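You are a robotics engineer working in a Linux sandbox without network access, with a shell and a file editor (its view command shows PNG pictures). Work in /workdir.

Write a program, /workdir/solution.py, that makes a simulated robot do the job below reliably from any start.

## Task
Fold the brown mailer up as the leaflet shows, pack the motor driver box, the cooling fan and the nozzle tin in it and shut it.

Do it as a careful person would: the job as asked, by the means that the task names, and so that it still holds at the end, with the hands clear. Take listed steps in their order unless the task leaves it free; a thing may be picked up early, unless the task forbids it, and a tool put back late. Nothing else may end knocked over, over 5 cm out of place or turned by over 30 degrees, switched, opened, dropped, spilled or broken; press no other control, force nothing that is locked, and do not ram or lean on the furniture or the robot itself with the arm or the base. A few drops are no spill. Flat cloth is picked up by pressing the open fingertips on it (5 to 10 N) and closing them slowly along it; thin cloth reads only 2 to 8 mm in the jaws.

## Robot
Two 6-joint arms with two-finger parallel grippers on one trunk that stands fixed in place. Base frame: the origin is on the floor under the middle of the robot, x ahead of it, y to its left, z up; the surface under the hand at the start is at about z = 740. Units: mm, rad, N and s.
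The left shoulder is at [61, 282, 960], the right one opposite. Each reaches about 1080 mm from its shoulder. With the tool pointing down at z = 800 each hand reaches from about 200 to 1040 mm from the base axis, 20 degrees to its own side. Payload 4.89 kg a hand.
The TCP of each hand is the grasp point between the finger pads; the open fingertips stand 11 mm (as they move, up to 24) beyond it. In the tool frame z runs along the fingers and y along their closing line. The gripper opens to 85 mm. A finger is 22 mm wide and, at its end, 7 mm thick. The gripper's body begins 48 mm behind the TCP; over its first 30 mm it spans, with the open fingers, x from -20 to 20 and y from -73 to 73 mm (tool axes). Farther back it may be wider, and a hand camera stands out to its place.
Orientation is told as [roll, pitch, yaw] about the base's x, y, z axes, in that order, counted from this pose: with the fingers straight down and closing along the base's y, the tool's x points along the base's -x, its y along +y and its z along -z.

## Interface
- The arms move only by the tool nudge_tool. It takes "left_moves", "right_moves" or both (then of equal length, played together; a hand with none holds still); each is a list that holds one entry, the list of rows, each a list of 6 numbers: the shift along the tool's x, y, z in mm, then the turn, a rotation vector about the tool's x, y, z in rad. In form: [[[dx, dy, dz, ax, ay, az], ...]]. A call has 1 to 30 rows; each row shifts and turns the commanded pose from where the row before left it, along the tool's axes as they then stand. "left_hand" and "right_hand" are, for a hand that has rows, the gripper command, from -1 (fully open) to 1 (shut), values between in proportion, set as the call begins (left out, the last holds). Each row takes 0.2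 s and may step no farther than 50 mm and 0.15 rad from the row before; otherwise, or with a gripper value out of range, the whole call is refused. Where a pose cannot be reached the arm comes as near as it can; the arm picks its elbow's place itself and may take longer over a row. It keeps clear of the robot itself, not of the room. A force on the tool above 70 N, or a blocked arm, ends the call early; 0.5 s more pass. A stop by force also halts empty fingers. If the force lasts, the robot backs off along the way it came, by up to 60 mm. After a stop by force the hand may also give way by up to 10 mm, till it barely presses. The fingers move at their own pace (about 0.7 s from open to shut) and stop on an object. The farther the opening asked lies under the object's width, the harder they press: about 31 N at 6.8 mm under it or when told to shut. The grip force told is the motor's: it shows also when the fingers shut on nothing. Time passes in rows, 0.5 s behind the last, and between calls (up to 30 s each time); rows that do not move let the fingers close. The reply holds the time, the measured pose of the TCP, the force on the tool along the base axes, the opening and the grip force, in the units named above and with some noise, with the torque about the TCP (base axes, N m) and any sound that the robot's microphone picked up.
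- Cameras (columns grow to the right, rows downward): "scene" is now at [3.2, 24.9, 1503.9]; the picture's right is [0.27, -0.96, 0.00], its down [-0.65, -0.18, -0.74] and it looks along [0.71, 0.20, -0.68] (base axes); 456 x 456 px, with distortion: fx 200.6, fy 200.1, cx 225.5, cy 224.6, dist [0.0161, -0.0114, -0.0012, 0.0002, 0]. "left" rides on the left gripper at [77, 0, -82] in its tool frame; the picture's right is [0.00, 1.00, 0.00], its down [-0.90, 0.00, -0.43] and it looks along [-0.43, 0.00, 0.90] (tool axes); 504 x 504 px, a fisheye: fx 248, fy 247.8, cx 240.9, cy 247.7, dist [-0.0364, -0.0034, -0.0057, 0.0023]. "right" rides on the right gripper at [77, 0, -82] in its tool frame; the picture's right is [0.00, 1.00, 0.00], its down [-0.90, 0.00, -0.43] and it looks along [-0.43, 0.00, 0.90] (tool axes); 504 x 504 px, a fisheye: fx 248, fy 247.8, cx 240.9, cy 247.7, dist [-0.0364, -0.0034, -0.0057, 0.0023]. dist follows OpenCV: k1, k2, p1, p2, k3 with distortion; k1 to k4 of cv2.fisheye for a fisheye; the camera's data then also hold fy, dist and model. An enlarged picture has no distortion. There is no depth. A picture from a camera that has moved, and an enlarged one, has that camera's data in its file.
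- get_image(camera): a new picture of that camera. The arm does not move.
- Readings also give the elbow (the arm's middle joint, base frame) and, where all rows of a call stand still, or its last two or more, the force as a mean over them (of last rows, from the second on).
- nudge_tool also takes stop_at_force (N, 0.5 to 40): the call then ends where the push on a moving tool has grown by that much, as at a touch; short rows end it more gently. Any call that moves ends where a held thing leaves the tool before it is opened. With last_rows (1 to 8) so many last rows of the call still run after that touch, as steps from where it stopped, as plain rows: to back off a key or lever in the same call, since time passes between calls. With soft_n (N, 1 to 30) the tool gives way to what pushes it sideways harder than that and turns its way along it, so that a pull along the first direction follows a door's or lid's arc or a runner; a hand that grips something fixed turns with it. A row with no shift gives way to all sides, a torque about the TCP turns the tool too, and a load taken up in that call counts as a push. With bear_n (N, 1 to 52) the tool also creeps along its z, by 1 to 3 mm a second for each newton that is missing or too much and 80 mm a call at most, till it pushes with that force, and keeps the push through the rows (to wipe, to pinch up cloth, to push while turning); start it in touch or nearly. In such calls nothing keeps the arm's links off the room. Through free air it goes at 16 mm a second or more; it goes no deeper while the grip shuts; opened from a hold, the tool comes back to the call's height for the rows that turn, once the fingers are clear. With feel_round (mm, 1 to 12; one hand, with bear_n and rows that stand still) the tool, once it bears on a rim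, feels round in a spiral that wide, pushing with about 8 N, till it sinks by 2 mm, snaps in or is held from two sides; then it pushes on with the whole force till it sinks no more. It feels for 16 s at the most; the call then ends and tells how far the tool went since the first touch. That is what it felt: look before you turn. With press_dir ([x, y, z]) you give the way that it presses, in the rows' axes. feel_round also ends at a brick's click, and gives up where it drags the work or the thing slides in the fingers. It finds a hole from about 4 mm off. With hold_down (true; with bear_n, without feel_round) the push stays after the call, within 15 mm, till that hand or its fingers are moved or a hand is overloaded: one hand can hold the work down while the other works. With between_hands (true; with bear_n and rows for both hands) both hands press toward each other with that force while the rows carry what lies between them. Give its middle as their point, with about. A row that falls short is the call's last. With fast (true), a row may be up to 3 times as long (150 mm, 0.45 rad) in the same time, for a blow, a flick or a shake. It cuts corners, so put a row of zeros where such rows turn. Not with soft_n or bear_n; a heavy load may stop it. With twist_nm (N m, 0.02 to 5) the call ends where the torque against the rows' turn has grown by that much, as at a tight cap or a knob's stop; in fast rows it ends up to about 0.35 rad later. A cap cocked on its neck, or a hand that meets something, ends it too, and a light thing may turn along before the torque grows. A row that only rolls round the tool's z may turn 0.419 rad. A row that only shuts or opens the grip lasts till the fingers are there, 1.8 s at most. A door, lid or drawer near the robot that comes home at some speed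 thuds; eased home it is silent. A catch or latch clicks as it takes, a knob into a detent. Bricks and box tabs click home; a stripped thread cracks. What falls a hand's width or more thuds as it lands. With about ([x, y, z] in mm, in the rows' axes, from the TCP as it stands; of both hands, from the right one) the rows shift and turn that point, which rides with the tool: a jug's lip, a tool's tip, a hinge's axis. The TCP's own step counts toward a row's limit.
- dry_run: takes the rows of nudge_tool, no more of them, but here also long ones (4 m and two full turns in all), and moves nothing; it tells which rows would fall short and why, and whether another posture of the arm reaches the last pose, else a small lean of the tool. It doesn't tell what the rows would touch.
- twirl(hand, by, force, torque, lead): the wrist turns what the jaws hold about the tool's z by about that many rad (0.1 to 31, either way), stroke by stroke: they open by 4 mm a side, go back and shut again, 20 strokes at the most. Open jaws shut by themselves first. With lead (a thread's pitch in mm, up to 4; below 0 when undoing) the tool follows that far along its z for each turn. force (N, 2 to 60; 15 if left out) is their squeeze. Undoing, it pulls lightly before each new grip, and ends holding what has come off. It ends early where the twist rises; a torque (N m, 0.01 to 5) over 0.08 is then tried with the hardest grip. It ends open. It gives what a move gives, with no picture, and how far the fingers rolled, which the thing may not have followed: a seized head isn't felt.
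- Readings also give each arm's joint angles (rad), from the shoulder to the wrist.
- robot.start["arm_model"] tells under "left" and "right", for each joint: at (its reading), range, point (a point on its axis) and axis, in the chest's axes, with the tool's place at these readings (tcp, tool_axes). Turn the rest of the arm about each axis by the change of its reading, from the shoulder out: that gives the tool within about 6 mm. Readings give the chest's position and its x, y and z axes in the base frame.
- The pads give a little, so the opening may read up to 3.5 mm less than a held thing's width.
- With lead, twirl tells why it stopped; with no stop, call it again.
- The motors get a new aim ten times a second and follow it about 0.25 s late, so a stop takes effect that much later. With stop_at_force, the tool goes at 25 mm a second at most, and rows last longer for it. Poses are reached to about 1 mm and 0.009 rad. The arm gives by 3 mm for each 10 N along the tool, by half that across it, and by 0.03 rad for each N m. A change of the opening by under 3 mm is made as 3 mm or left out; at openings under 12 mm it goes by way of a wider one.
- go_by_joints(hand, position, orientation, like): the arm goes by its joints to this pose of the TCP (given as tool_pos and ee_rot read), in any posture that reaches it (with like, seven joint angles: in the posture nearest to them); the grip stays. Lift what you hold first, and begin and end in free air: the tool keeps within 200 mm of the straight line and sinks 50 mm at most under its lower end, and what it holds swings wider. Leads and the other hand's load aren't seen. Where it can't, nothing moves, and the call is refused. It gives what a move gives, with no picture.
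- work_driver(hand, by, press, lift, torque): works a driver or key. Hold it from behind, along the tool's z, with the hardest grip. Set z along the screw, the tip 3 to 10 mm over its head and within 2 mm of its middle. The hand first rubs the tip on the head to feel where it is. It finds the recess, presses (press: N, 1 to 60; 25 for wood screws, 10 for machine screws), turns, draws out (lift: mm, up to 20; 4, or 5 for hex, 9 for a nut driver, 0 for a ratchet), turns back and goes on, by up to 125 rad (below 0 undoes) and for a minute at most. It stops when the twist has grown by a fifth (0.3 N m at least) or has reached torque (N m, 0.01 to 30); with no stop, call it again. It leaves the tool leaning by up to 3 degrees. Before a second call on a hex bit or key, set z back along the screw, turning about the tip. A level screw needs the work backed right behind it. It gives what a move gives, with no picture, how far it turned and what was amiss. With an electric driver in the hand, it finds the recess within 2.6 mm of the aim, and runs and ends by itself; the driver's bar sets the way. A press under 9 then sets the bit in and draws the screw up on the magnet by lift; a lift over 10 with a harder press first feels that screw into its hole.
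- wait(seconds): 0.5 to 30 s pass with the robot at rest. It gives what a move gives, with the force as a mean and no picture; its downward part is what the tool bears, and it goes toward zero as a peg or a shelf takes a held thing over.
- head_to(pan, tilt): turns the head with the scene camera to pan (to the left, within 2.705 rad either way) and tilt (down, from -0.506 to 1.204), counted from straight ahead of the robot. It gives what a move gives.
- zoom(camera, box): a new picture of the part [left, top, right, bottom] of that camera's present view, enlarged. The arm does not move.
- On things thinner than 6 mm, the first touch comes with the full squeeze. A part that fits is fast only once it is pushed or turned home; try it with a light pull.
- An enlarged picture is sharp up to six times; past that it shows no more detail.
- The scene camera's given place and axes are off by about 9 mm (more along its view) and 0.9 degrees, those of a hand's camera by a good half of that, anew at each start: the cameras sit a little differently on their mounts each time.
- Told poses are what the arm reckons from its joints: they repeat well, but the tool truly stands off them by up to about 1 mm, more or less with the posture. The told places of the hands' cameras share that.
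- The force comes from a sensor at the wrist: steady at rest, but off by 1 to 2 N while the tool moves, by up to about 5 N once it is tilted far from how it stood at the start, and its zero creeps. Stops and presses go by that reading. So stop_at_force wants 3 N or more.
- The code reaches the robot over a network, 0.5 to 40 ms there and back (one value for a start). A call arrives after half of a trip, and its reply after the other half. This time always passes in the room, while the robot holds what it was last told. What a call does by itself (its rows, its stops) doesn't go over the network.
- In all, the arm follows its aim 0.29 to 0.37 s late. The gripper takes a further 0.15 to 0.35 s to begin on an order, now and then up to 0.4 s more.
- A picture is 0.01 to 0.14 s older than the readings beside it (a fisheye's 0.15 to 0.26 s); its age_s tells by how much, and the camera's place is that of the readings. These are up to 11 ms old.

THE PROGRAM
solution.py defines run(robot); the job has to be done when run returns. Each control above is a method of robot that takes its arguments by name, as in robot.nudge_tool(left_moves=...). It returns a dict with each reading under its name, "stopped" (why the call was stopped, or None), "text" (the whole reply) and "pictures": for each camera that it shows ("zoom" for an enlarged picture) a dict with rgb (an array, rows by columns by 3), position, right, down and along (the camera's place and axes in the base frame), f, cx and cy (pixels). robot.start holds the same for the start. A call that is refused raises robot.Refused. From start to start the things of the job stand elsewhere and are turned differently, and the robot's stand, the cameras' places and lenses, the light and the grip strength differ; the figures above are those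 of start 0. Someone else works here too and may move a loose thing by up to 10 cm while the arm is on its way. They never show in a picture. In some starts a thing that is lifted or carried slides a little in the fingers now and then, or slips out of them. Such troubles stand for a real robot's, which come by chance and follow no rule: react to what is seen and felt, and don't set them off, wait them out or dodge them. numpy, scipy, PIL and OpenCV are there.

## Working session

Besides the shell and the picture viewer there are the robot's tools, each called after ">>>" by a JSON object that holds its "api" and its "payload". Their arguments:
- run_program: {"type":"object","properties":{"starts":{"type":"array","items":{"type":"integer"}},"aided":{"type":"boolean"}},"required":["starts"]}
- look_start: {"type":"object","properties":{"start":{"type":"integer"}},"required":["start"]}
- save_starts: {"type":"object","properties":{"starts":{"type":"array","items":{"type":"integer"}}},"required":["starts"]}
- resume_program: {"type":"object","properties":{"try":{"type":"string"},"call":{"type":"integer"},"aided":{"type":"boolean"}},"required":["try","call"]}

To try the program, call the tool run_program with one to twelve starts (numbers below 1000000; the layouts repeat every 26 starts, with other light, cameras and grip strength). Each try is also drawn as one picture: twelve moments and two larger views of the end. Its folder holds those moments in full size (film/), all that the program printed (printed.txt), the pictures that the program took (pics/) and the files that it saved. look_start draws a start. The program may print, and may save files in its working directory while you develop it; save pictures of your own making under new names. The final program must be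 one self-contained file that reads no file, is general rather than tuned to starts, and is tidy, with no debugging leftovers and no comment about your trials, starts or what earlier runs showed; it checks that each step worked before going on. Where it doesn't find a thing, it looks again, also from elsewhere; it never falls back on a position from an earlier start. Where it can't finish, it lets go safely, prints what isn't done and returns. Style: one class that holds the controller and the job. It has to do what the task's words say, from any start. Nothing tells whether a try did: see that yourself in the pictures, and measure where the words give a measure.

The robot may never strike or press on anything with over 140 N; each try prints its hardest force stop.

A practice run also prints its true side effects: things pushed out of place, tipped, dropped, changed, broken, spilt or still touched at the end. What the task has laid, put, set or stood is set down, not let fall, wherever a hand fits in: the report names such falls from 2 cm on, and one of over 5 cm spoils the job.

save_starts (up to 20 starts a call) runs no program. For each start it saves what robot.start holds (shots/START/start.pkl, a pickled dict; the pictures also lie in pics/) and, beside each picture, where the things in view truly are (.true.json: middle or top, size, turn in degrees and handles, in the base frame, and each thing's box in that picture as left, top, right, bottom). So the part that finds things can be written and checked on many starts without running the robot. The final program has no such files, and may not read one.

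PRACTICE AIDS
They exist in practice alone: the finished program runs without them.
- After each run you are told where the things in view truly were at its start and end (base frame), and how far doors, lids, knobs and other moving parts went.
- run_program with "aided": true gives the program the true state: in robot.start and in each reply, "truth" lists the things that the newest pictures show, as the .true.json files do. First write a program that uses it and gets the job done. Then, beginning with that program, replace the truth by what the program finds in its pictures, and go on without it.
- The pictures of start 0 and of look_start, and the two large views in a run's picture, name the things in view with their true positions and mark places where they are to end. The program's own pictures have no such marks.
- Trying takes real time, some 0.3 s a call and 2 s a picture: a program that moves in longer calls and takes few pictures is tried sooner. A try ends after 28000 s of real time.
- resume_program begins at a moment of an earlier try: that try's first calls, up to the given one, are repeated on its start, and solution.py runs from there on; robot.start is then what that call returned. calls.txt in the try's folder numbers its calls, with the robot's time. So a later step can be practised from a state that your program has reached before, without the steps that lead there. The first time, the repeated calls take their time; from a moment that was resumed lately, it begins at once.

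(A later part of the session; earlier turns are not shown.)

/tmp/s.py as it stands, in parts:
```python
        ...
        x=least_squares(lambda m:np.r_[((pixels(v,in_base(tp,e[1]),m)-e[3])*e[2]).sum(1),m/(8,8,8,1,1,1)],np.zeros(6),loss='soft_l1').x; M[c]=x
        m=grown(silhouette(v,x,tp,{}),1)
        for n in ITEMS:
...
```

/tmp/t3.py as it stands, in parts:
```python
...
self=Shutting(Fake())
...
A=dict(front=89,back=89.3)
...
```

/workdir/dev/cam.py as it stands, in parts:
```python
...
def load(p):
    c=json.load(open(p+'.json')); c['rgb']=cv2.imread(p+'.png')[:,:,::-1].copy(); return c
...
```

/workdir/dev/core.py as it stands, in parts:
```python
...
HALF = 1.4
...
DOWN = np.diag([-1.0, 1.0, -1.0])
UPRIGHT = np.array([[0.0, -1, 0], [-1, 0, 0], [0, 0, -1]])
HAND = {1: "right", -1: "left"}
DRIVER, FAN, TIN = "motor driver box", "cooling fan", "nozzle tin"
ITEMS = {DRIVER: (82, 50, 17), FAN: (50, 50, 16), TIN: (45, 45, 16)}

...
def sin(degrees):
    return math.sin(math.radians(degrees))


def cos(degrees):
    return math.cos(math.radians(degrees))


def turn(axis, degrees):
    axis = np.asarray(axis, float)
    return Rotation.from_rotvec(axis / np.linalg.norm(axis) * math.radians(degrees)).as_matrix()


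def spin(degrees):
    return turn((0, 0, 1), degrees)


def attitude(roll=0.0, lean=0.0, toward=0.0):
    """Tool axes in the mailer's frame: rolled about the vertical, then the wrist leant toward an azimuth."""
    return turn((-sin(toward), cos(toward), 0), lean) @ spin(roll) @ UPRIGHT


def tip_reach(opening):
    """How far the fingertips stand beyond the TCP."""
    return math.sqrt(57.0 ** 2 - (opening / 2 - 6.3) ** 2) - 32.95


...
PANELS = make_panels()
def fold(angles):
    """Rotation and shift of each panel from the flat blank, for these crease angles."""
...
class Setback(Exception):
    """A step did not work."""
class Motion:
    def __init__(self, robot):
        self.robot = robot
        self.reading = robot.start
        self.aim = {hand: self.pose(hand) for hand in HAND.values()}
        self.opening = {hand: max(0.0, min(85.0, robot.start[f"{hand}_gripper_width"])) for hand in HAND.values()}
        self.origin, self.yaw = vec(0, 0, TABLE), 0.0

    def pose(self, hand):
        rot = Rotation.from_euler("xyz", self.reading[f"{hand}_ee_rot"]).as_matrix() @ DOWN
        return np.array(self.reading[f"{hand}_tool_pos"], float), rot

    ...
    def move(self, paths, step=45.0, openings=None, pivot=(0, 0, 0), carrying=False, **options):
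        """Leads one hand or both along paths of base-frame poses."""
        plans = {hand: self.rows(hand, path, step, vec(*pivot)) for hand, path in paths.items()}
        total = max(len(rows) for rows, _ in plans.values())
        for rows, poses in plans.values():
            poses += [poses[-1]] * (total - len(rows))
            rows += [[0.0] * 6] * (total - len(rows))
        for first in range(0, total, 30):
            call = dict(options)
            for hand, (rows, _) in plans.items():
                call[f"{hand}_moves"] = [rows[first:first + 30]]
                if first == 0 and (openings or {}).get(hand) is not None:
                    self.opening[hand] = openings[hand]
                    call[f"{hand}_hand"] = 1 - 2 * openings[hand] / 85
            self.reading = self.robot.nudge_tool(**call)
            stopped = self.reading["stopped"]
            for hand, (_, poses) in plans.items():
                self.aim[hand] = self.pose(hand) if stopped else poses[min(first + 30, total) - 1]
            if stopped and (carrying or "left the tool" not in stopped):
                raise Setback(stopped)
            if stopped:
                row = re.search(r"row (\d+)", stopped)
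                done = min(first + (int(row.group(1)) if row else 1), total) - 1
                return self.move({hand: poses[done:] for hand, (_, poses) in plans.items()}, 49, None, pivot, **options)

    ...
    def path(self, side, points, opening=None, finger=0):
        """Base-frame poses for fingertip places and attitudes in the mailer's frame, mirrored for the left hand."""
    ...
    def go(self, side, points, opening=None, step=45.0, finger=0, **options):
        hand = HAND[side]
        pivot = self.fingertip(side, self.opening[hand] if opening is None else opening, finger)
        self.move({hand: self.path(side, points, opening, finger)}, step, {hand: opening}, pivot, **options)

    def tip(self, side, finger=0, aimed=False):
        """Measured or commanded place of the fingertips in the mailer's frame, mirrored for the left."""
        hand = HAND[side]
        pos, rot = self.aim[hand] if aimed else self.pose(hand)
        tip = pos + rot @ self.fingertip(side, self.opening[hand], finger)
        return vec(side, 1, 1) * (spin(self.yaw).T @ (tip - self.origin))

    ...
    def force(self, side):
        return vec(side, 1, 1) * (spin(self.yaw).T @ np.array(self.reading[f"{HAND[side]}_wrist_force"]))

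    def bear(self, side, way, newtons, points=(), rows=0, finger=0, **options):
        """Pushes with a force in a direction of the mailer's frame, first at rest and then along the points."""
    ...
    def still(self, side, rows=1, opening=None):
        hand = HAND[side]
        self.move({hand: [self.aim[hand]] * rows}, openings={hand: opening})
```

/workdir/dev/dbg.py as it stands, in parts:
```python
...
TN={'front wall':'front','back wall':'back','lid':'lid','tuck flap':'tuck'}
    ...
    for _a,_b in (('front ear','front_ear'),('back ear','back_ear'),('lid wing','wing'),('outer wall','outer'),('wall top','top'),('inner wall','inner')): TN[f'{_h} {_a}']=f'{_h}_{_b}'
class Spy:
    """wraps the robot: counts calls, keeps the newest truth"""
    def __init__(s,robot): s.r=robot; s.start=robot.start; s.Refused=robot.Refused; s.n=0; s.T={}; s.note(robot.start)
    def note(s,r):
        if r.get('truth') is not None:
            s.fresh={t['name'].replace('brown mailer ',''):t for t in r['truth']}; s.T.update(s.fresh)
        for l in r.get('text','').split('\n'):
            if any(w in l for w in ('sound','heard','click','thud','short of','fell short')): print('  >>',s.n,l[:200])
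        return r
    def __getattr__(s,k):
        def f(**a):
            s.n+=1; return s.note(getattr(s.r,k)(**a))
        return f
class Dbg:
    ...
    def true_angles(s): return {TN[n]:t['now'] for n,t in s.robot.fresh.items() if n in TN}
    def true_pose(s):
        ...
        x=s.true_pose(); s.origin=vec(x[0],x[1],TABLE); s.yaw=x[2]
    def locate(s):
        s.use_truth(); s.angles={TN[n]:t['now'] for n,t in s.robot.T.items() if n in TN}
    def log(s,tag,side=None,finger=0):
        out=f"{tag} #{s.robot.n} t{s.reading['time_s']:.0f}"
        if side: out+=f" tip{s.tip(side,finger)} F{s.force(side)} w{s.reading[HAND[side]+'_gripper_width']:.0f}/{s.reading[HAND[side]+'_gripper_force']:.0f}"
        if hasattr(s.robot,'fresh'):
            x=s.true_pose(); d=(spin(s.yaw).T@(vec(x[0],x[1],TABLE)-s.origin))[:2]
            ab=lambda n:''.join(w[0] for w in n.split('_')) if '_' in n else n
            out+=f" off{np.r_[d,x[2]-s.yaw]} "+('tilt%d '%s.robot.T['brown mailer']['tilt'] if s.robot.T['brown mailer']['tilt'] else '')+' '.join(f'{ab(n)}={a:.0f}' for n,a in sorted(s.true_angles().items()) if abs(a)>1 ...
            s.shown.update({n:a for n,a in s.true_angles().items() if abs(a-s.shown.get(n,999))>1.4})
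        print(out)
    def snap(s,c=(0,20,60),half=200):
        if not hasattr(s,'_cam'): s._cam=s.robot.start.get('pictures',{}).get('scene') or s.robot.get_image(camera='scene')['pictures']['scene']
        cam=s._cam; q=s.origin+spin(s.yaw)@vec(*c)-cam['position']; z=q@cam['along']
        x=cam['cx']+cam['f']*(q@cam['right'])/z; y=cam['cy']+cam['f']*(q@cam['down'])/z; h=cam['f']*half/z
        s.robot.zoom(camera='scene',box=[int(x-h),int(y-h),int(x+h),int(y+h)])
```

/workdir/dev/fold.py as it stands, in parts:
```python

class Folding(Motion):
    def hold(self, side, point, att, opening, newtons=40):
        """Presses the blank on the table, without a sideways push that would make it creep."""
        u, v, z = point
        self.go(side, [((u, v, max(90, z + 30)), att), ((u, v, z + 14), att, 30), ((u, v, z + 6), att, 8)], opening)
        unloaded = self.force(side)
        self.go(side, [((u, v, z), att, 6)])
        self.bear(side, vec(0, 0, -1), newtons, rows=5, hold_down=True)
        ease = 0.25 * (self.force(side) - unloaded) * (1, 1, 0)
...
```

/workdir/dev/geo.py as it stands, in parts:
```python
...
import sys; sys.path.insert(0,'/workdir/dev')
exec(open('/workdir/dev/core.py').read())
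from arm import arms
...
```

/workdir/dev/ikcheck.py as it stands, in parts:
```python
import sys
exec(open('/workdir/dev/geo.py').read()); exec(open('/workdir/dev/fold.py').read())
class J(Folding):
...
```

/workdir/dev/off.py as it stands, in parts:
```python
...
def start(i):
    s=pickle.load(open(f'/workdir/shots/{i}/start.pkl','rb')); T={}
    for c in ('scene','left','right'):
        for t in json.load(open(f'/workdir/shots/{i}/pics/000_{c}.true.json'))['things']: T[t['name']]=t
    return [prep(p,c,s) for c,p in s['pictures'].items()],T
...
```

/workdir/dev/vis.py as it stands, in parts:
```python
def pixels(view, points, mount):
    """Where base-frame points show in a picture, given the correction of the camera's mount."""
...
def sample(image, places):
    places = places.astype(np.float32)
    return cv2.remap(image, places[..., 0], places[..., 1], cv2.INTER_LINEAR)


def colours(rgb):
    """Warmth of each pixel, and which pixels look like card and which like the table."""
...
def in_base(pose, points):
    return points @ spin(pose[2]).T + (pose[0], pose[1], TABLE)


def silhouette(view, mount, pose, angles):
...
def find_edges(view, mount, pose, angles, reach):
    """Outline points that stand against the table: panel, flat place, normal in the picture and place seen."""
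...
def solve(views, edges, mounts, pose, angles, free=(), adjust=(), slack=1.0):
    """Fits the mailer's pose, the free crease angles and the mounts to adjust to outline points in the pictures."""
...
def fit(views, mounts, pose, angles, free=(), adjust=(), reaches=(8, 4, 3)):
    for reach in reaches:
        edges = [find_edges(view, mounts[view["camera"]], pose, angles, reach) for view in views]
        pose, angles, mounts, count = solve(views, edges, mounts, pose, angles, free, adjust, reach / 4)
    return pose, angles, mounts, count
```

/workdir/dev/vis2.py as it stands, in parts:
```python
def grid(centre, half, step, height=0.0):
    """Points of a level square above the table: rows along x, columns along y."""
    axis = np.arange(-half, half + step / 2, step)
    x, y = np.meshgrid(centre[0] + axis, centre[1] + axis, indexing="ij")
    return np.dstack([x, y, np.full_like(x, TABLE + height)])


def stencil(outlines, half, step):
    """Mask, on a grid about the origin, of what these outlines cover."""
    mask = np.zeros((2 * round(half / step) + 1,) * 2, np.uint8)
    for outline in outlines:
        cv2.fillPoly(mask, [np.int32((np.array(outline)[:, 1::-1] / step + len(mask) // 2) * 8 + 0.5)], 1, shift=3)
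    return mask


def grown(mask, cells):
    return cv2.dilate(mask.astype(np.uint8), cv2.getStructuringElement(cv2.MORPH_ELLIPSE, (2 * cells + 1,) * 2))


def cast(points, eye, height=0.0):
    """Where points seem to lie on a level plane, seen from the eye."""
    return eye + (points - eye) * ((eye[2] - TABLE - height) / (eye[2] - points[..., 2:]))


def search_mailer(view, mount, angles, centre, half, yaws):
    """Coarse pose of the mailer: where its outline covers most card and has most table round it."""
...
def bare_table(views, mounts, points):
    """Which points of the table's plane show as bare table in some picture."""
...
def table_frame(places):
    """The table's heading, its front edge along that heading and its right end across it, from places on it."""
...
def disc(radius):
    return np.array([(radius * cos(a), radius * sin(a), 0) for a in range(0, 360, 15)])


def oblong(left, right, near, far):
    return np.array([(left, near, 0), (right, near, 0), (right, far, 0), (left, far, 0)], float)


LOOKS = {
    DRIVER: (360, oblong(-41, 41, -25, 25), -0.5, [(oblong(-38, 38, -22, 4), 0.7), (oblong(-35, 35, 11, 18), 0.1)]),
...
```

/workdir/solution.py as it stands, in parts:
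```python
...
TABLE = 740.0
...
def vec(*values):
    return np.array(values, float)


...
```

```bash
cd /workdir && python3 - <<'E'
s=open('dev/vis2.py').read()
s=s[:s.index('LOOKS = {')]+'''# Turn after which an item looks the same, then its outline and markings, each with redness and warmth beside the table's.
LOOKS = {
    DRIVER: (360, [(oblong(-41, 41, -25, 25), (-0.5, -0.7)), (oblong(-38, 38, -22, 4), (0.6, 0.6)), (oblong(-35, 35, 11, 18), (0.2, 0))]),
    FAN: (90, [(oblong(-25, 25, -25, 25), (-1.0, 0.4)), (disc(10.5), (1.0, 0.6))]),
    TIN: (1, [(disc(22.5), (0.9, 2.2))]),
}


def search_item(name, view, mount, mailer, centre, half, step, lift=0.0):
    """Best match of an item's looks near a place, with the mailer masked out: score, middle and heading."""
    def mean(image, weights, area):
        return cv2.matchTemplate(image.astype(np.float32), weights.astype(np.float32), cv2.TM_CCORR) / area.sum()
    period, patches = LOOKS[name]
    top, margin, middle = ITEMS[name][2] + lift, 64, vec(*centre[:2], TABLE)
    points = grid(centre, half + margin, step, top)
    places = pixels(view, points, mount)
    blur = 0.4 * step * view["f"] / np.linalg.norm(middle - view["position"])
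    rgb = sample(cv2.GaussianBlur(view["rgb"], (0, 0), blur), places)
    warmth, card, table = colours(rgb)
    own = grown((sample(mailer, places) > 0) & card & (warmth < 0.45), math.ceil(3 / step)) > 0
    bare = table & ~own
    if bare.sum() < 50:
        return 0.0, middle[:2], 0.0
    values = np.dstack([np.log(rgb[..., 0] + 10), 3 * warmth])
    local = cv2.blur(np.dstack([values * bare[..., None], bare]), (round(130 / step),) * 2)
    values = (values - (local[..., :2] + 1e-3 * np.median(values[bare], 0)) / (local[..., 2:] + 1e-3)) * ~own[..., None]
    best = (0.0, middle[:2], 0.0)
    for yaw in np.arange(0, period, 3 * step):
        rim = patches[0][0] @ spin(yaw).T + middle
        seen = np.concatenate([cast(rim + (0, 0, z), view["position"], top) for z in (lift + 4, top)]) - middle
        shape = stencil([cv2.convexHull(seen[:, :2].astype(np.float32))[:, 0]], margin, step)
        pattern = shape[..., None] * vec(*patches[0][1])
        for mark, looks in patches[1:]:
            pattern[stencil([mark @ spin(yaw).T], margin, step) > 0] = looks
        window = grown(shape, round(12 / step))
        ring = window - grown(shape, math.ceil(4 / step))
        power = (mean((values ** 2).sum(2), window, window) + 0.01) * (pattern ** 2).sum() / window.sum()
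        scores = mean(values, pattern, window) / np.sqrt(power) * np.minimum(1, mean(table | own, ring, ring) / 0.85) ** 2
        row, column = np.unravel_index(np.argmax(scores), scores.shape)
        if scores[row, column] > best[0]:
            best = (float(scores[row, column]), points[row + len(shape) // 2, column + len(shape) // 2, :2], yaw)
    return best
'''
open('dev/vis2.py','w').write(s)
E
sed -i 's/        m=grown(silhouette/        if c=="scene": x=M[c]=least_squares(lambda m:np.r_[(pixels(v,in_base(tp,disc(200)),m)-pixels(v,in_base(p,disc(200)),ZERO[c])).ravel(),m\/(8,8,8,1,1,1)],np.zeros(6)).x\n        m=grown(silhouette/' /tmp/s.py
echo 'for n in ITEMS: print(n,"true",np.percentile([d[4] for d in D[n]],[0,5,25,50,100])*100,len(D[n]))' >> /tmp/s.py; time python3 /tmp/s.py | tr -d "'"
```

```text
motor driver box FP [(0.62, 22, scene, 1152.0, -513.0), (0.6, 16, right, 1142.0, -514.0), (0.59, 22, right, 1140.0, -513.0), (0.53, 12, right, 1086.0, -464.0), (0.53, 4, scene, 1098.0, -417.0), (0.52, 16, left, 1114.0, -446.0), (0.52, 12, scene, 1250.0, -496.0)]
  err [(26.0, 17, right, 121, 0.49), (26.0, 4, right, 129, 0.55), (19.0, 14, right, 62, 0.74), (17.0, 6, right, 96, 0.72), (16.0, 23, right, 119, 0.7), (15.0, 8, right, 98, 0.74), (14.0, 0, right, 96, 0.58), (13.0, 24, scene, 0, 0.69), (12.0, 4, scene, 0, 0.72)]
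cooling fan FP [(0.61, 16, scene, 1042.0, -510.0), (0.6, 13, scene, 898.0, 120.0), (0.6, 9, scene, 871.0, -295.0), (0.6, 5, scene, 1035.0, -368.0), (0.6, 2, scene, 1136.0, -511.0), (0.59, 14, scene, 1076.0, -313.0), (0.58, 12, scene, 998.0, -464.0)]
  err [(40.0, 13, right, 121, 0.43), (16.0, 14, scene, 3, 0.72), (14.0, 13, scene, 20, 0.72), (11.0, 17, scene, 0, 0.79), (11.0, 7, scene, 0, 0.7), (10.0, 10, scene, 10, 0.72), (10.0, 3, left, 65, 0.61), (10.0, 2, scene, 0, 0.72), (9.0, 25, scene, 0, 0.68)]
nozzle tin FP [(0.75, 24, right, 731.0, 455.0), (0.75, 9, right, 667.0, 301.0), (0.74, 0, scene, 1040.0, 527.0), (0.73, 19, right, 692.0, 351.0), (0.71, 20, right, 746.0, 441.0), (0.71, 15, right, 771.0, 427.0), (0.71, 1, right, 813.0, 357.0)]
  err [(12.0, 19, right, 99, 0.76), (12.0, 7, scene, 0, 0.91), (10.0, 13, scene, 20, 0.92), (10.0, 10, scene, 10, 0.92), (9.0, 17, scene, 0, 0.9), (9.0, 9, right, 141, 0.88), (8.0, 14, scene, 3, 0.93), (8.0, 3, scene, 0, 0.91), (7.0, 20, right, 100, 0.88)]
motor driver box true [46.  57.3 70.  73.  81. ] 74
cooling fan true [43.  58.7 66.  70.  79. ] 75
nozzle tin true [63.  81.4 88.  90.  93. ] 73
real	2m23.394s
user	2m22.875s
sys	0m0.604s
```

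```bash
cd /workdir && grep -rho ".\{90\}out of reach.\{160\}" runs/041*/ 2>/dev/null | head -2; python3 - <<'E'
import pickle
V=pickle.load(open('runs/041_start15/views.pkl','rb'))
print([l for v in V for l in v['read']['text'].split('\n') if 'reach' in l or 'short' in l])
E
grep -rh "SETBACK" runs/*/printed.txt | cut -c1-220 | sort | uniq | head -20
python3 - <<'E'
s=open('/workdir/dev/core.py').read()
s=s.replace('''            stopped = self.reading["stopped"]
''','''            stopped = self.reading["stopped"] or ("out of reach" if "out of reach" in self.reading["text"] else None)
            self.clicks += self.reading["text"].count("click")
''')
s=s.replace('''            if stopped and (carrying or "left the tool" not in stopped):
''','''            if stopped and "stop_at_force" in options and "left the tool" not in stopped and "reach" not in stopped:
                return True
            if stopped and (carrying or "left the tool" not in stopped):
''')
s=s.replace('''        self.origin, self.yaw = vec(0, 0, TABLE), 0.0
''','''        self.origin, self.yaw, self.angles = vec(0, 0, TABLE), 0.0, {}
        self.clicks = 0
        self.mounts = {camera: np.zeros(6) for camera in ("scene", "left", "right")}
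        self.wide = robot.start["pictures"]["scene"]
        self.places = {}
''')
s=s.replace('''        self.move({hand: self.path(side, points, opening, finger)}, step, {hand: opening}, pivot, **options)''','''        return self.move({hand: self.path(side, points, opening, finger)}, step, {hand: opening}, pivot, **options)''')
s=s.replace('HAND = {1: "right", -1: "left"}\n','HAND = {1: "right", -1: "left"}\nSHOULDER = {1: np.array([60.0, -420]), -1: np.array([60.0, 420])}\n')
open('/workdir/dev/core.py','w').write(s)
E
cat > dev/see.py <<'E'


class Seeing(Motion):
    @property
    def place(self):
        return vec(*self.origin[:2], self.yaw)

    def look(self, camera, centre=None, half=0):
        """A new picture; the scene camera's can be enlarged about a place."""
        if centre is None:
            picture = self.robot.get_image(camera=camera)["pictures"][camera]
        else:
            wide = {**self.wide, "frame": np.eye(3)}
            size = len(wide["rgb"])
            reach = int(np.clip(wide["f"] * half / ((centre - wide["position"]) @ wide["along"]), size / 12, size / 2 - 1))
            x, y = (int(value) for value in np.clip(pixels(wide, centre, self.mounts[camera]), reach, size - 1 - reach))
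            picture = self.robot.zoom(camera=camera, box=[x - reach, y - reach, x + reach, y + reach])["pictures"]["zoom"]
        frame = np.eye(3) if camera == "scene" else self.pose(camera)[1]
        return {**picture, "rgb": picture["rgb"].astype(np.float32), "camera": camera, "frame": frame}

    def pause(self):
        self.reading = self.robot.wait(seconds=0.5)

    def look_at_mailer(self, half=300):
        return self.look("scene", in_base(self.place, vec(0, 60, 30)), half)

    def rest_pose(self, side):
        heading, edge, end = self.table
        across = max((spin(heading).T @ self.origin)[1] - side * 330, end + 170)
        return spin(heading) @ vec(edge + 10, across, TABLE + 330), spin(heading) @ DOWN

    def rest(self, *sides):
        for side in sides:
            pos, rot = self.aim[HAND[side]]
            self.move({HAND[side]: [(vec(pos[0], pos[1], max(pos[2], TABLE + 230)), rot), self.rest_pose(side)]}, openings={HAND[side]: 85})

    def find_blank(self):
        """Looks for the flat blank with the head, which turns if need be."""
        pan, tilt = self.reading["head pan, tilt"]
        for aside in (0, 0.5, -0.5):
            if aside:
                self.reading = self.robot.head_to(pan=pan + aside, tilt=tilt)
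            self.wide = self.look("scene")
            centre = vec(750 * math.cos(pan + aside), 750 * math.sin(pan + aside), TABLE)
            score, place = search_mailer(self.wide, self.mounts["scene"], {}, centre, 450, range(-180, 180, 5))
            if score > 0.5:
                self.origin, self.yaw = vec(*place[:2], TABLE), place[2]
                return
        raise Setback("the mailer is not in sight")

    def own_fit(self, view):
        """The blank's pose as one picture alone has it."""
        mount = self.mounts[view["camera"]]
        place = search_mailer(view, mount, {}, self.origin, 70, self.yaw + np.arange(-6, 7, 3))[1]
        return fit([view], self.mounts, place, {})[0]

    def calibrate(self):
        """Finds how the cameras sit on their mounts from pictures of the flat blank, and returns these pictures."""
        views = [self.look_at_mailer()]
        for side, hand in HAND.items():
            middle = in_base(self.place, vec(0, 40, 0))
            dx, dy = middle[:2] - SHOULDER[side]
            bearing = math.degrees(math.atan2(dy, dx))
            reach = min(math.hypot(dx, dy), 800)
            for back, aside, height, roll in ((150, 0, 230, 0), (20, 110, 270, 70), (20, -110, 270, -70)):
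                spot = vec(*SHOULDER[side], TABLE + height) + spin(bearing) @ vec(reach - back, aside, 0)
                self.move({hand: [(spot, spin(bearing + roll) @ DOWN)]})
                self.pause()
                views.append(self.look(hand))
            self.rest(side)
        views.append(self.look_at_mailer())
        own = [self.own_fit(view) for view in views]
        if np.abs(own[0] - own[-1]).max() > 2:
            raise Setback("the mailer was moved")
        edges = [find_edges(view, self.mounts[view["camera"]], place, {}, 3) for view, place in zip(views, own)]
        place, mounts = np.median(own, 0), self.mounts
        for slack in (20, 4, 1):
            place, _, mounts, _ = solve(views, edges, mounts, place, {}, (), tuple(mounts), slack)
        place, _, mounts, count = fit(views, mounts, place, {}, (), tuple(mounts), (4, 3))
        if count < 400:
            raise Setback("the blank's outline is not clear")
        self.origin, self.yaw, self.mounts = vec(*place[:2], TABLE), place[2], mounts
        self.log(f'calibrated {count}')
        return views

    def map_table(self, views):
        self.spots = grid(self.origin, 800, 5)
        self.bare = bare_table(views, self.mounts, self.spots)
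        self.table = table_frame(self.spots[self.bare > 0][:, :2])

    def overview(self):
        self.pause()
        return [self.look("left"), self.look("right")] + [self.look("scene", self.origin + (80, aside, 0), 380) for aside in (-300, 300)]

    def match(self, name, view, centre, half, step, lift=0.0):
        mount = self.mounts[view["camera"]]
        return search_item(name, view, mount, grown(silhouette(view, mount, self.place, self.angles), 2), centre, half, step, lift)

    def find_items(self, names, views):
        """Notes where most pictures show each of these items."""
        for name in names:
            self.places.pop(name, None)
            found = [self.match(name, view, self.origin + (60, 0, 0), 620, 4) for view in views]
            found = [hit for hit in found if hit[0] > 0.5 and all(np.linalg.norm(hit[1] - other) > 35 for other, _ in self.places.values())]
            votes = [sum(other[0] - 0.5 for other in found if np.linalg.norm(hit[1] - other[1]) < 25) + hit[0] for hit in found]
            if found:
                self.places[name] = found[int(np.argmax(votes))][1:]

    def survey(self):
        self.move({hand: [(vec(*self.aim[hand][0][:2], TABLE + 390), self.aim[hand][1])] for hand in HAND.values()})
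        self.find_blank()
        self.map_table(self.overview())
        self.rest(1, -1)
        views = self.calibrate() + self.overview()
        self.map_table(views)
        self.find_items(ITEMS, views[1:])

    def agreement(self, views, angles):
        """How much more card than table the pictures show where the mailer would be."""
        return sum(float((view["evidence"] * silhouette(view, self.mounts[view["camera"]], self.place, angles)).sum()) for view in views)

    def locate(self, **expected):
        """Measures the mailer's pose and its creases; those named are searched widely about the given angles."""
        self.angles.update(expected)
        self.pause()
        views = [self.look_at_mailer(), self.look("left"), self.look("right")]
        for view in views:
            _, card, table = colours(view["rgb"])
            view["evidence"] = card.astype(np.float32) - table
        for name, angle in expected.items():
            trials = angle + np.arange(-100, 61, 4)
            scores = [self.agreement(views, {**self.angles, name: trial}) - 1.5 * abs(trial - angle) for trial in trials]
            self.angles[name] = float(trials[np.argmax(scores)])
        free = [name for name, angle in self.angles.items() if abs(angle) > 3]
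        place, angles, _, count = fit(views, self.mounts, self.place, self.angles, free)
        self.origin, self.yaw, self.angles = vec(*place[:2], TABLE), place[2], angles
        self.report(views, count, expected)
E
cat > dev/items.py <<'E'


def heading_of(rot):
    """The way a downward hand's camera faces."""
    return math.degrees(math.atan2(-rot[0, 1], rot[1, 1]))


def wrapped(degrees, period=360):
    return (degrees + period / 2) % period - period / 2


class Handling(Seeing):
    @staticmethod
    def nearer_side(spot):
        return min(HAND, key=lambda side: np.linalg.norm(spot[:2] - SHOULDER[side]))

    @staticmethod
    def grip_pose(name, spot, heading, lean, height=0.0, tilt=0.0):
        """Pose of a hand that holds an item whose underside is this high above a spot of the table."""
        frame = spin(heading) @ turn((1, 0, 0), tilt)
        rot = frame @ turn((0, -1, 0), lean) @ DOWN
        pinch = vec(*spot[:2], TABLE + height) + frame[:, 2] * (12 + lean / 20)
        return pinch - rot[:, 2] * (tip_reach(ITEMS[name][1]) - 5.5), rot

    def grip_heading(self, name, wanted):
        """A heading near the wanted one at which the jaws fit the item and miss its neighbours."""
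        spot, yaw = self.places[name]

        def cost(heading):
            fingers = [spot + sign * 45 * vec(-sin(heading), cos(heading)) for sign in (1, -1)]
            gaps = [np.linalg.norm(finger - other) for key, (other, _) in self.places.items() if key != name for finger in fingers]
            return abs(heading - wanted) + 10 * max(0, 58 - min(gaps + [99]))
        return min((wanted + wrapped(yaw + k - wanted) for k in range(0, 360, {DRIVER: 180, FAN: 90, TIN: 15}[name])), key=cost)

    def pick(self, name, side, wanted, lean):
        """Finds the item from close by, grips it and lifts it. Returns the hand's heading."""
        hand, width = HAND[side], ITEMS[name][1]
        height = 110
        for _ in range(6):
            spot, heading = self.places[name][0], self.grip_heading(name, wanted)
            above = self.grip_pose(name, spot, heading, lean, height)
            pos, rot = self.aim[hand]
            level = max(pos[2], above[0][2])
            self.move({hand: [(vec(pos[0], pos[1], level), rot), (vec(*above[0][:2], level), above[1]), above]}, openings={hand: 76})
            self.pause()
            view = self.look(hand)
            score, seen, yaw = self.match(name, view, spot, 150, 2)
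            score, seen, yaw = self.match(name, view, seen, 6, 1)
            self.log(f'{name} {score:.2f}', item=(name, seen, yaw))
            if score < 0.55:
                self.places.pop(name)
                raise Setback(f"the {name} is not where it was seen")
            self.places[name] = (seen, yaw)
            if height < 50 and np.linalg.norm(seen - spot) < 8 and abs(self.grip_heading(name, heading) - heading) < 12:
                break
            height = 40 if np.linalg.norm(seen - spot) < 30 else 110
        heading = self.grip_heading(name, heading)
        self.move({hand: [self.grip_pose(name, seen, heading, lean, 16)]}, 15)
        if self.move({hand: [self.grip_pose(name, seen, heading, lean)]}, 6, stop_at_force=12):
            raise Setback(f"the fingers met something beside the {name}")
        self.still(side, 1, width - 9)
        if not self.holds(name, side):
            raise Setback(f"the {name} is not in the jaws")
        self.move({hand: [self.grip_pose(name, seen, heading, lean, 24)]}, 12, carrying=True)
        return heading

    def holds(self, name, side):
        return abs(self.reading[f"{HAND[side]}_gripper_width"] - ITEMS[name][1] + 1.5) < 4

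    def set_down(self, name, side, spot, heading, lean, floor=0.0, tilt=0.0):
        """Lowers the held item till it touches; returns how much too early that came."""
        hand = HAND[side]
        self.move({hand: [self.grip_pose(name, spot, heading, lean, floor + 22, tilt)]}, 25, carrying=True)
        self.pause()
        self.move({hand: [self.grip_pose(name, spot, heading, lean, floor - 2.5, tilt)]}, 3, carrying=True, stop_at_force=4)
        early = self.pose(hand)[0][2] - self.grip_pose(name, spot, heading, lean, floor, tilt)[0][2]
        self.log(f'set {early:.1f} {str(self.reading["stopped"])[:60]}', side)
        if not self.holds(name, side):
            raise Setback(f"the {name} slipped out")
        return early

    def sweep(self, goal):
        """Poses through which the blank is dragged."""
        change = vec(*(goal[:2] - self.origin[:2]), wrapped(goal[2] - self.yaw))
        count = max(1, math.ceil(max(np.linalg.norm(change[:2]) / 15, abs(change[2]) / 4)))
        return [self.place + change * k / count for k in range(count + 1)]

    def work_place(self):
        heading, edge, end = self.table
        return vec(*(spin(heading) @ vec(max(690, edge + 78), max(15, end + 540), 0))[:2], heading - 100)

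    def in_the_way(self, spots):
        """Which of these spots the dragged blank or the folding hands may pass over."""
        goal = self.work_place()
        u, v = np.moveaxis((spots[..., :2] - goal[:2]) @ spin(goal[2])[:2, :2], -1, 0)
        hands = ((np.abs(u) < 320) & (v < 370)) | ((np.abs(u) < 410) & (np.abs(v) < 75))
        outlines = [np.c_[panel[3], np.zeros(len(panel[3]))] for panel in PANELS.values()]
        swept = grown(stencil([in_base(place, outline) - self.origin for place in self.sweep(goal) for outline in outlines], 900, 5), 13)
        row, column = np.moveaxis(np.clip(np.int32((spots[..., :2] - self.origin[:2]) / 5 + 180.5), 0, 360), -1, 0)
        return hands | (swept[row, column] > 0)

    def parking_spot(self, name, side):
        spots = self.spots[cv2.erode(self.bare, grown(np.pad([[1]], 12), 12)) > 0][:, :2]
        heading, _, end = self.table
        good = ~self.in_the_way(spots) & (np.linalg.norm(spots - SHOULDER[side], axis=1) < 800)
        good &= spots @ (-sin(heading), cos(heading)) > end + 100
        for key, (other, _) in self.places.items():
            good &= (key == name) | (np.linalg.norm(spots - other, axis=1) > 105)
        if not good.any():
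            raise Setback(f"there is no room for the {name}")
        inner = cv2.blur
        return min(spots[good], key=lambda spot: np.linalg.norm(spot - self.places[name][0]))

    def clear_away(self, name):
        """Sets an item aside if it is in the way or hard to reach."""
        spot = self.places[name][0]
        side = self.nearer_side(spot)
        dx, dy = spot - SHOULDER[side]
        if math.hypot(dx, dy) < 830 and not self.in_the_way(spot):
            return
        lean = float(np.clip((math.hypot(dx, dy) - 820) / 5, 0, 28))
        heading = self.pick(name, side, math.degrees(math.atan2(dy, dx)), lean)
        spot, heading = self.parking_spot(name, side), self.work_place()[2] + 90
        self.set_down(name, side, spot, heading, lean)
        self.places[name] = (spot, heading)
        self.move({HAND[side]: [self.aim[HAND[side]]] * 4 + [self.grip_pose(name, spot, heading, lean, 110)]}, openings={HAND[side]: 70})
        self.log(f'parked {name}', item=(name, spot, heading))

    def drag(self):
        """Slides the blank under the open fingertips to where both hands reach all of it."""
        places = self.sweep(self.work_place())
        side = min(HAND, key=lambda side: max(np.linalg.norm(place[:2] - SHOULDER[side]) for place in places))
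        hand = HAND[side]

        def pressing(place, height):
            return in_base(place, vec(0, 20, 2 * HALF + tip_reach(85) + height)), spin(place[2] + 90) @ DOWN
        pos, rot = self.aim[hand]
        self.move({hand: [(vec(pos[0], pos[1], max(pos[2], TABLE + 130)), rot), pressing(places[0], 110)]}, openings={hand: 85})
        self.locate()
        places = self.sweep(self.work_place())
        self.move({hand: [pressing(places[0], 15), (*pressing(places[0], -3), 6)]})
        self.bear(side, vec(0, 0, -1), 14, rows=5)
        depth = self.aim[hand][0][2] - pressing(places[0], 0)[0][2]
        self.move({hand: [pressing(place, depth) for place in places[1:]] + [pressing(places[-1], depth)] * 2})
        self.origin, self.yaw = vec(*places[-1][:2], TABLE), places[-1][2]
        self.log('dragged', side)
        self.move({hand: [(*pressing(places[-1], 10), 8), pressing(places[-1], 200)]})
        self.locate()

    def stow(self, name):
        """Takes an item from the table and sets it on the tray's floor."""
        u, v, lean, tilt = {DRIVER: (-14, 3.5, 0, 0), FAN: (22, 27, 10, 6), TIN: (19, -24.5, 0, 4)}[name]
        side = self.nearer_side(self.places[name][0])
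        hand = HAND[side]
        taken = self.pick(name, side, self.yaw + 90, lean)
        origin = self.places[name][0]
        self.locate()
        spot, heading = in_base(self.place, vec(u, v, 0)), self.yaw + 90
        beside = in_base(self.place, vec(side * 215, 0, 0))
        over = in_base(self.place, vec(u * 0.5, v * 0.8, 0))
        self.move({hand: [self.grip_pose(name, beside, heading, lean, 50), self.grip_pose(name, beside * 0.8 + spot * 0.2, heading, lean, 86),
                          self.grip_pose(name, over, heading, lean, 86, -tilt)]}, 30, carrying=True)
        self.move({hand: [self.grip_pose(name, spot, heading, lean, 45, -tilt)]}, 15, carrying=True)
        floor = 2 * HALF + ITEMS[name][1] / 2 * sin(tilt)
        early = self.set_down(name, side, spot, heading, lean, floor, -tilt)
        self.move({hand: [self.aim[hand]] * 4}, openings={hand: ITEMS[name][1] + 5})
        self.log(f'opened {name}', side, item=(name, spot[:2], heading))
        self.places.pop(name)
        self.move({hand: [(*self.grip_pose(name, spot, heading, lean, 26, -tilt), 10)]})
        if name == DRIVER:
            self.go(side, [((side * 18, 3.5, 34), attitude())] * 3 + [((side * 31, 3.5, 30), attitude(), 8), ((side * 31, 3.5, 8), attitude(), 8),
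                           ((side * -9, 3.5, 8), attitude(), 5), ((side * 0, 3.5, 12), attitude())], 0)
            self.log('pushed', side, item=(name, in_base(self.place, vec(-46, 3.5, 0))[:2], heading))
        self.move({hand: [self.grip_pose(name, over, heading, lean, 110), self.grip_pose(name, beside, heading, lean, 130)]})
E
cat > dev/mk.sh <<'E'
#!/bin/bash
cd /workdir; cat dev/core.py dev/dbg.py dev/vis.py dev/vis2.py dev/see.py dev/items.py dev/fold.py dev/lid.py dev/$1.py > solution.py; python3 -c "import ast;ast.parse(open('solution.py').read())"; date
E
python3 - <<'E'
s=open('/workdir/dev/dbg.py').read()
a=s.index('    def locate(s):'); b=s.index('    def snap(')
s=s[:a]+'''    saved=[]
    def report(s,views,count,expected):
        import pickle
        if not hasattr(s.robot,'fresh'): print('loc',s.robot.n,s.place,count,{k:round(s.angles[k]) for k in expected}); return
        x=s.true_pose(); d=(spin(s.yaw).T@(vec(x[0],x[1],TABLE)-s.origin))[:2]; A={TN[n]:t['now'] for n,t in s.robot.T.items() if n in TN}
        print(f"loc #{s.robot.n} n{count} err{np.r_[d,x[2]-s.yaw]} "+' '.join(f"{ab(k)}={A[k]:.0f}({s.angles.get(k,0)-A[k]:+.0f})" for k in A if k in expected or abs(s.angles.get(k,0)-A[k])>5))
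        s.saved.append(dict(views=[{k:(np.uint8(w) if k=='rgb' else w) for k,w in v.items() if k!='evidence'} for v in views],true=x,A=A,mounts=s.mounts,expected=expected,est=s.place,angles=dict(s.angles),n=s.robot.n))
        pickle.dump(s.saved,open('locs.pkl','wb'))
    quiet=()
    def log(s,tag,side=None,finger=0,item=None):
        if s.quiet is True or any(q in tag for q in s.quiet): return
        out=f"{tag} #{s.robot.n} t{s.reading['time_s']:.0f}"
        if side: out+=f" tip{s.tip(side,finger)} F{s.force(side)} w{s.reading[HAND[side]+'_gripper_width']:.0f}/{s.reading[HAND[side]+'_gripper_force']:.0f}"
        if hasattr(s.robot,'fresh'):
            if item:
                t=s.robot.T.get(item[0]); print(out,t and f"err{spin(s.yaw)[:2,:2].T@(vec(*t['centre'][:2])-item[1])} {wrapped(t['yaw']-item[2],90):.0f} z{t['centre'][2]:.0f}"); return
            x=s.true_pose(); d=(spin(s.yaw).T@(vec(x[0],x[1],TABLE)-s.origin))[:2]
            out+=f" off{np.r_[d,x[2]-s.yaw]} "+('tilt%d '%s.robot.T['brown mailer']['tilt'] if s.robot.T['brown mailer']['tilt'] else '')+' '.join(f'{ab(n)}={a:.0f}' for n,a in sorted(s.true_angles().items()) if abs(a)>1.5 and abs(a-s.shown.get(n,999))>1.4)
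            s.shown.update({n:a for n,a in s.true_angles().items() if abs(a-s.shown.get(n,999))>1.4})
        print(out)
'''+s[b:]
s=s.replace("class Spy:","ab=lambda n:''.join(w[0] for w in n.split('_')) if '_' in n else n\nclass Spy:")
s=s.replace("('sound','heard','click','thud','short of','fell short')","('heard','short of','fell short','leant','out of reach')")
open('/workdir/dev/dbg.py','w').write(s)
s=open('/workdir/dev/fold.py').read()
s=s.replace("class Folding(Motion)","class Folding(Handling)")
open('/workdir/dev/fold.py','w').write(s)
E
sed -i '/inner = cv2.blur/d' dev/items.py
cat > dev/e14.py <<'E'
class Job(Shutting,Dbg):
    pass
def run(robot):
    j=Job(Spy(robot))
    try:
        j.survey(); print(j.table,j.work_place())
        for n in ITEMS: j.log('seen',item=(n,*j.places[n]))
        for n in ITEMS: j.clear_away(n)
        j.rest(1,-1); j.drag()
    except Setback as e:
        print('SETBACK',str(e)[:300]); j.log('end')
E
dev/mk.sh e14
```

```text
[]
SETBACK stopped in row 1 (left hand): the force on the tool passed its limit at 70 N (the readings are from after the stop); the commanded pose is now the measured one
SETBACK stopped in row 2 (left hand): the force on the tool passed its limit at 70 N (the readings are from after the stop) (hand on the other arm); the commanded pose is now the measured one
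SETBACK stopped in row 4 (left hand): the force on the tool passed its limit at 70 N (the readings are from after the stop); the commanded pose is now the measured one
SETBACK stopped in row 4 (right hand): the arm was blocked; the commanded pose is now the measured one
SETBACK stopped in row 4 (right hand): the held thing left the tool; the commanded pose is now the measured one
SETBACK stopped in row 6 (left hand): the force on the tool passed its limit at 70 N (the readings are from after the stop); the commanded pose is now the measured one
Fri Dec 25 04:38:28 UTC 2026
```

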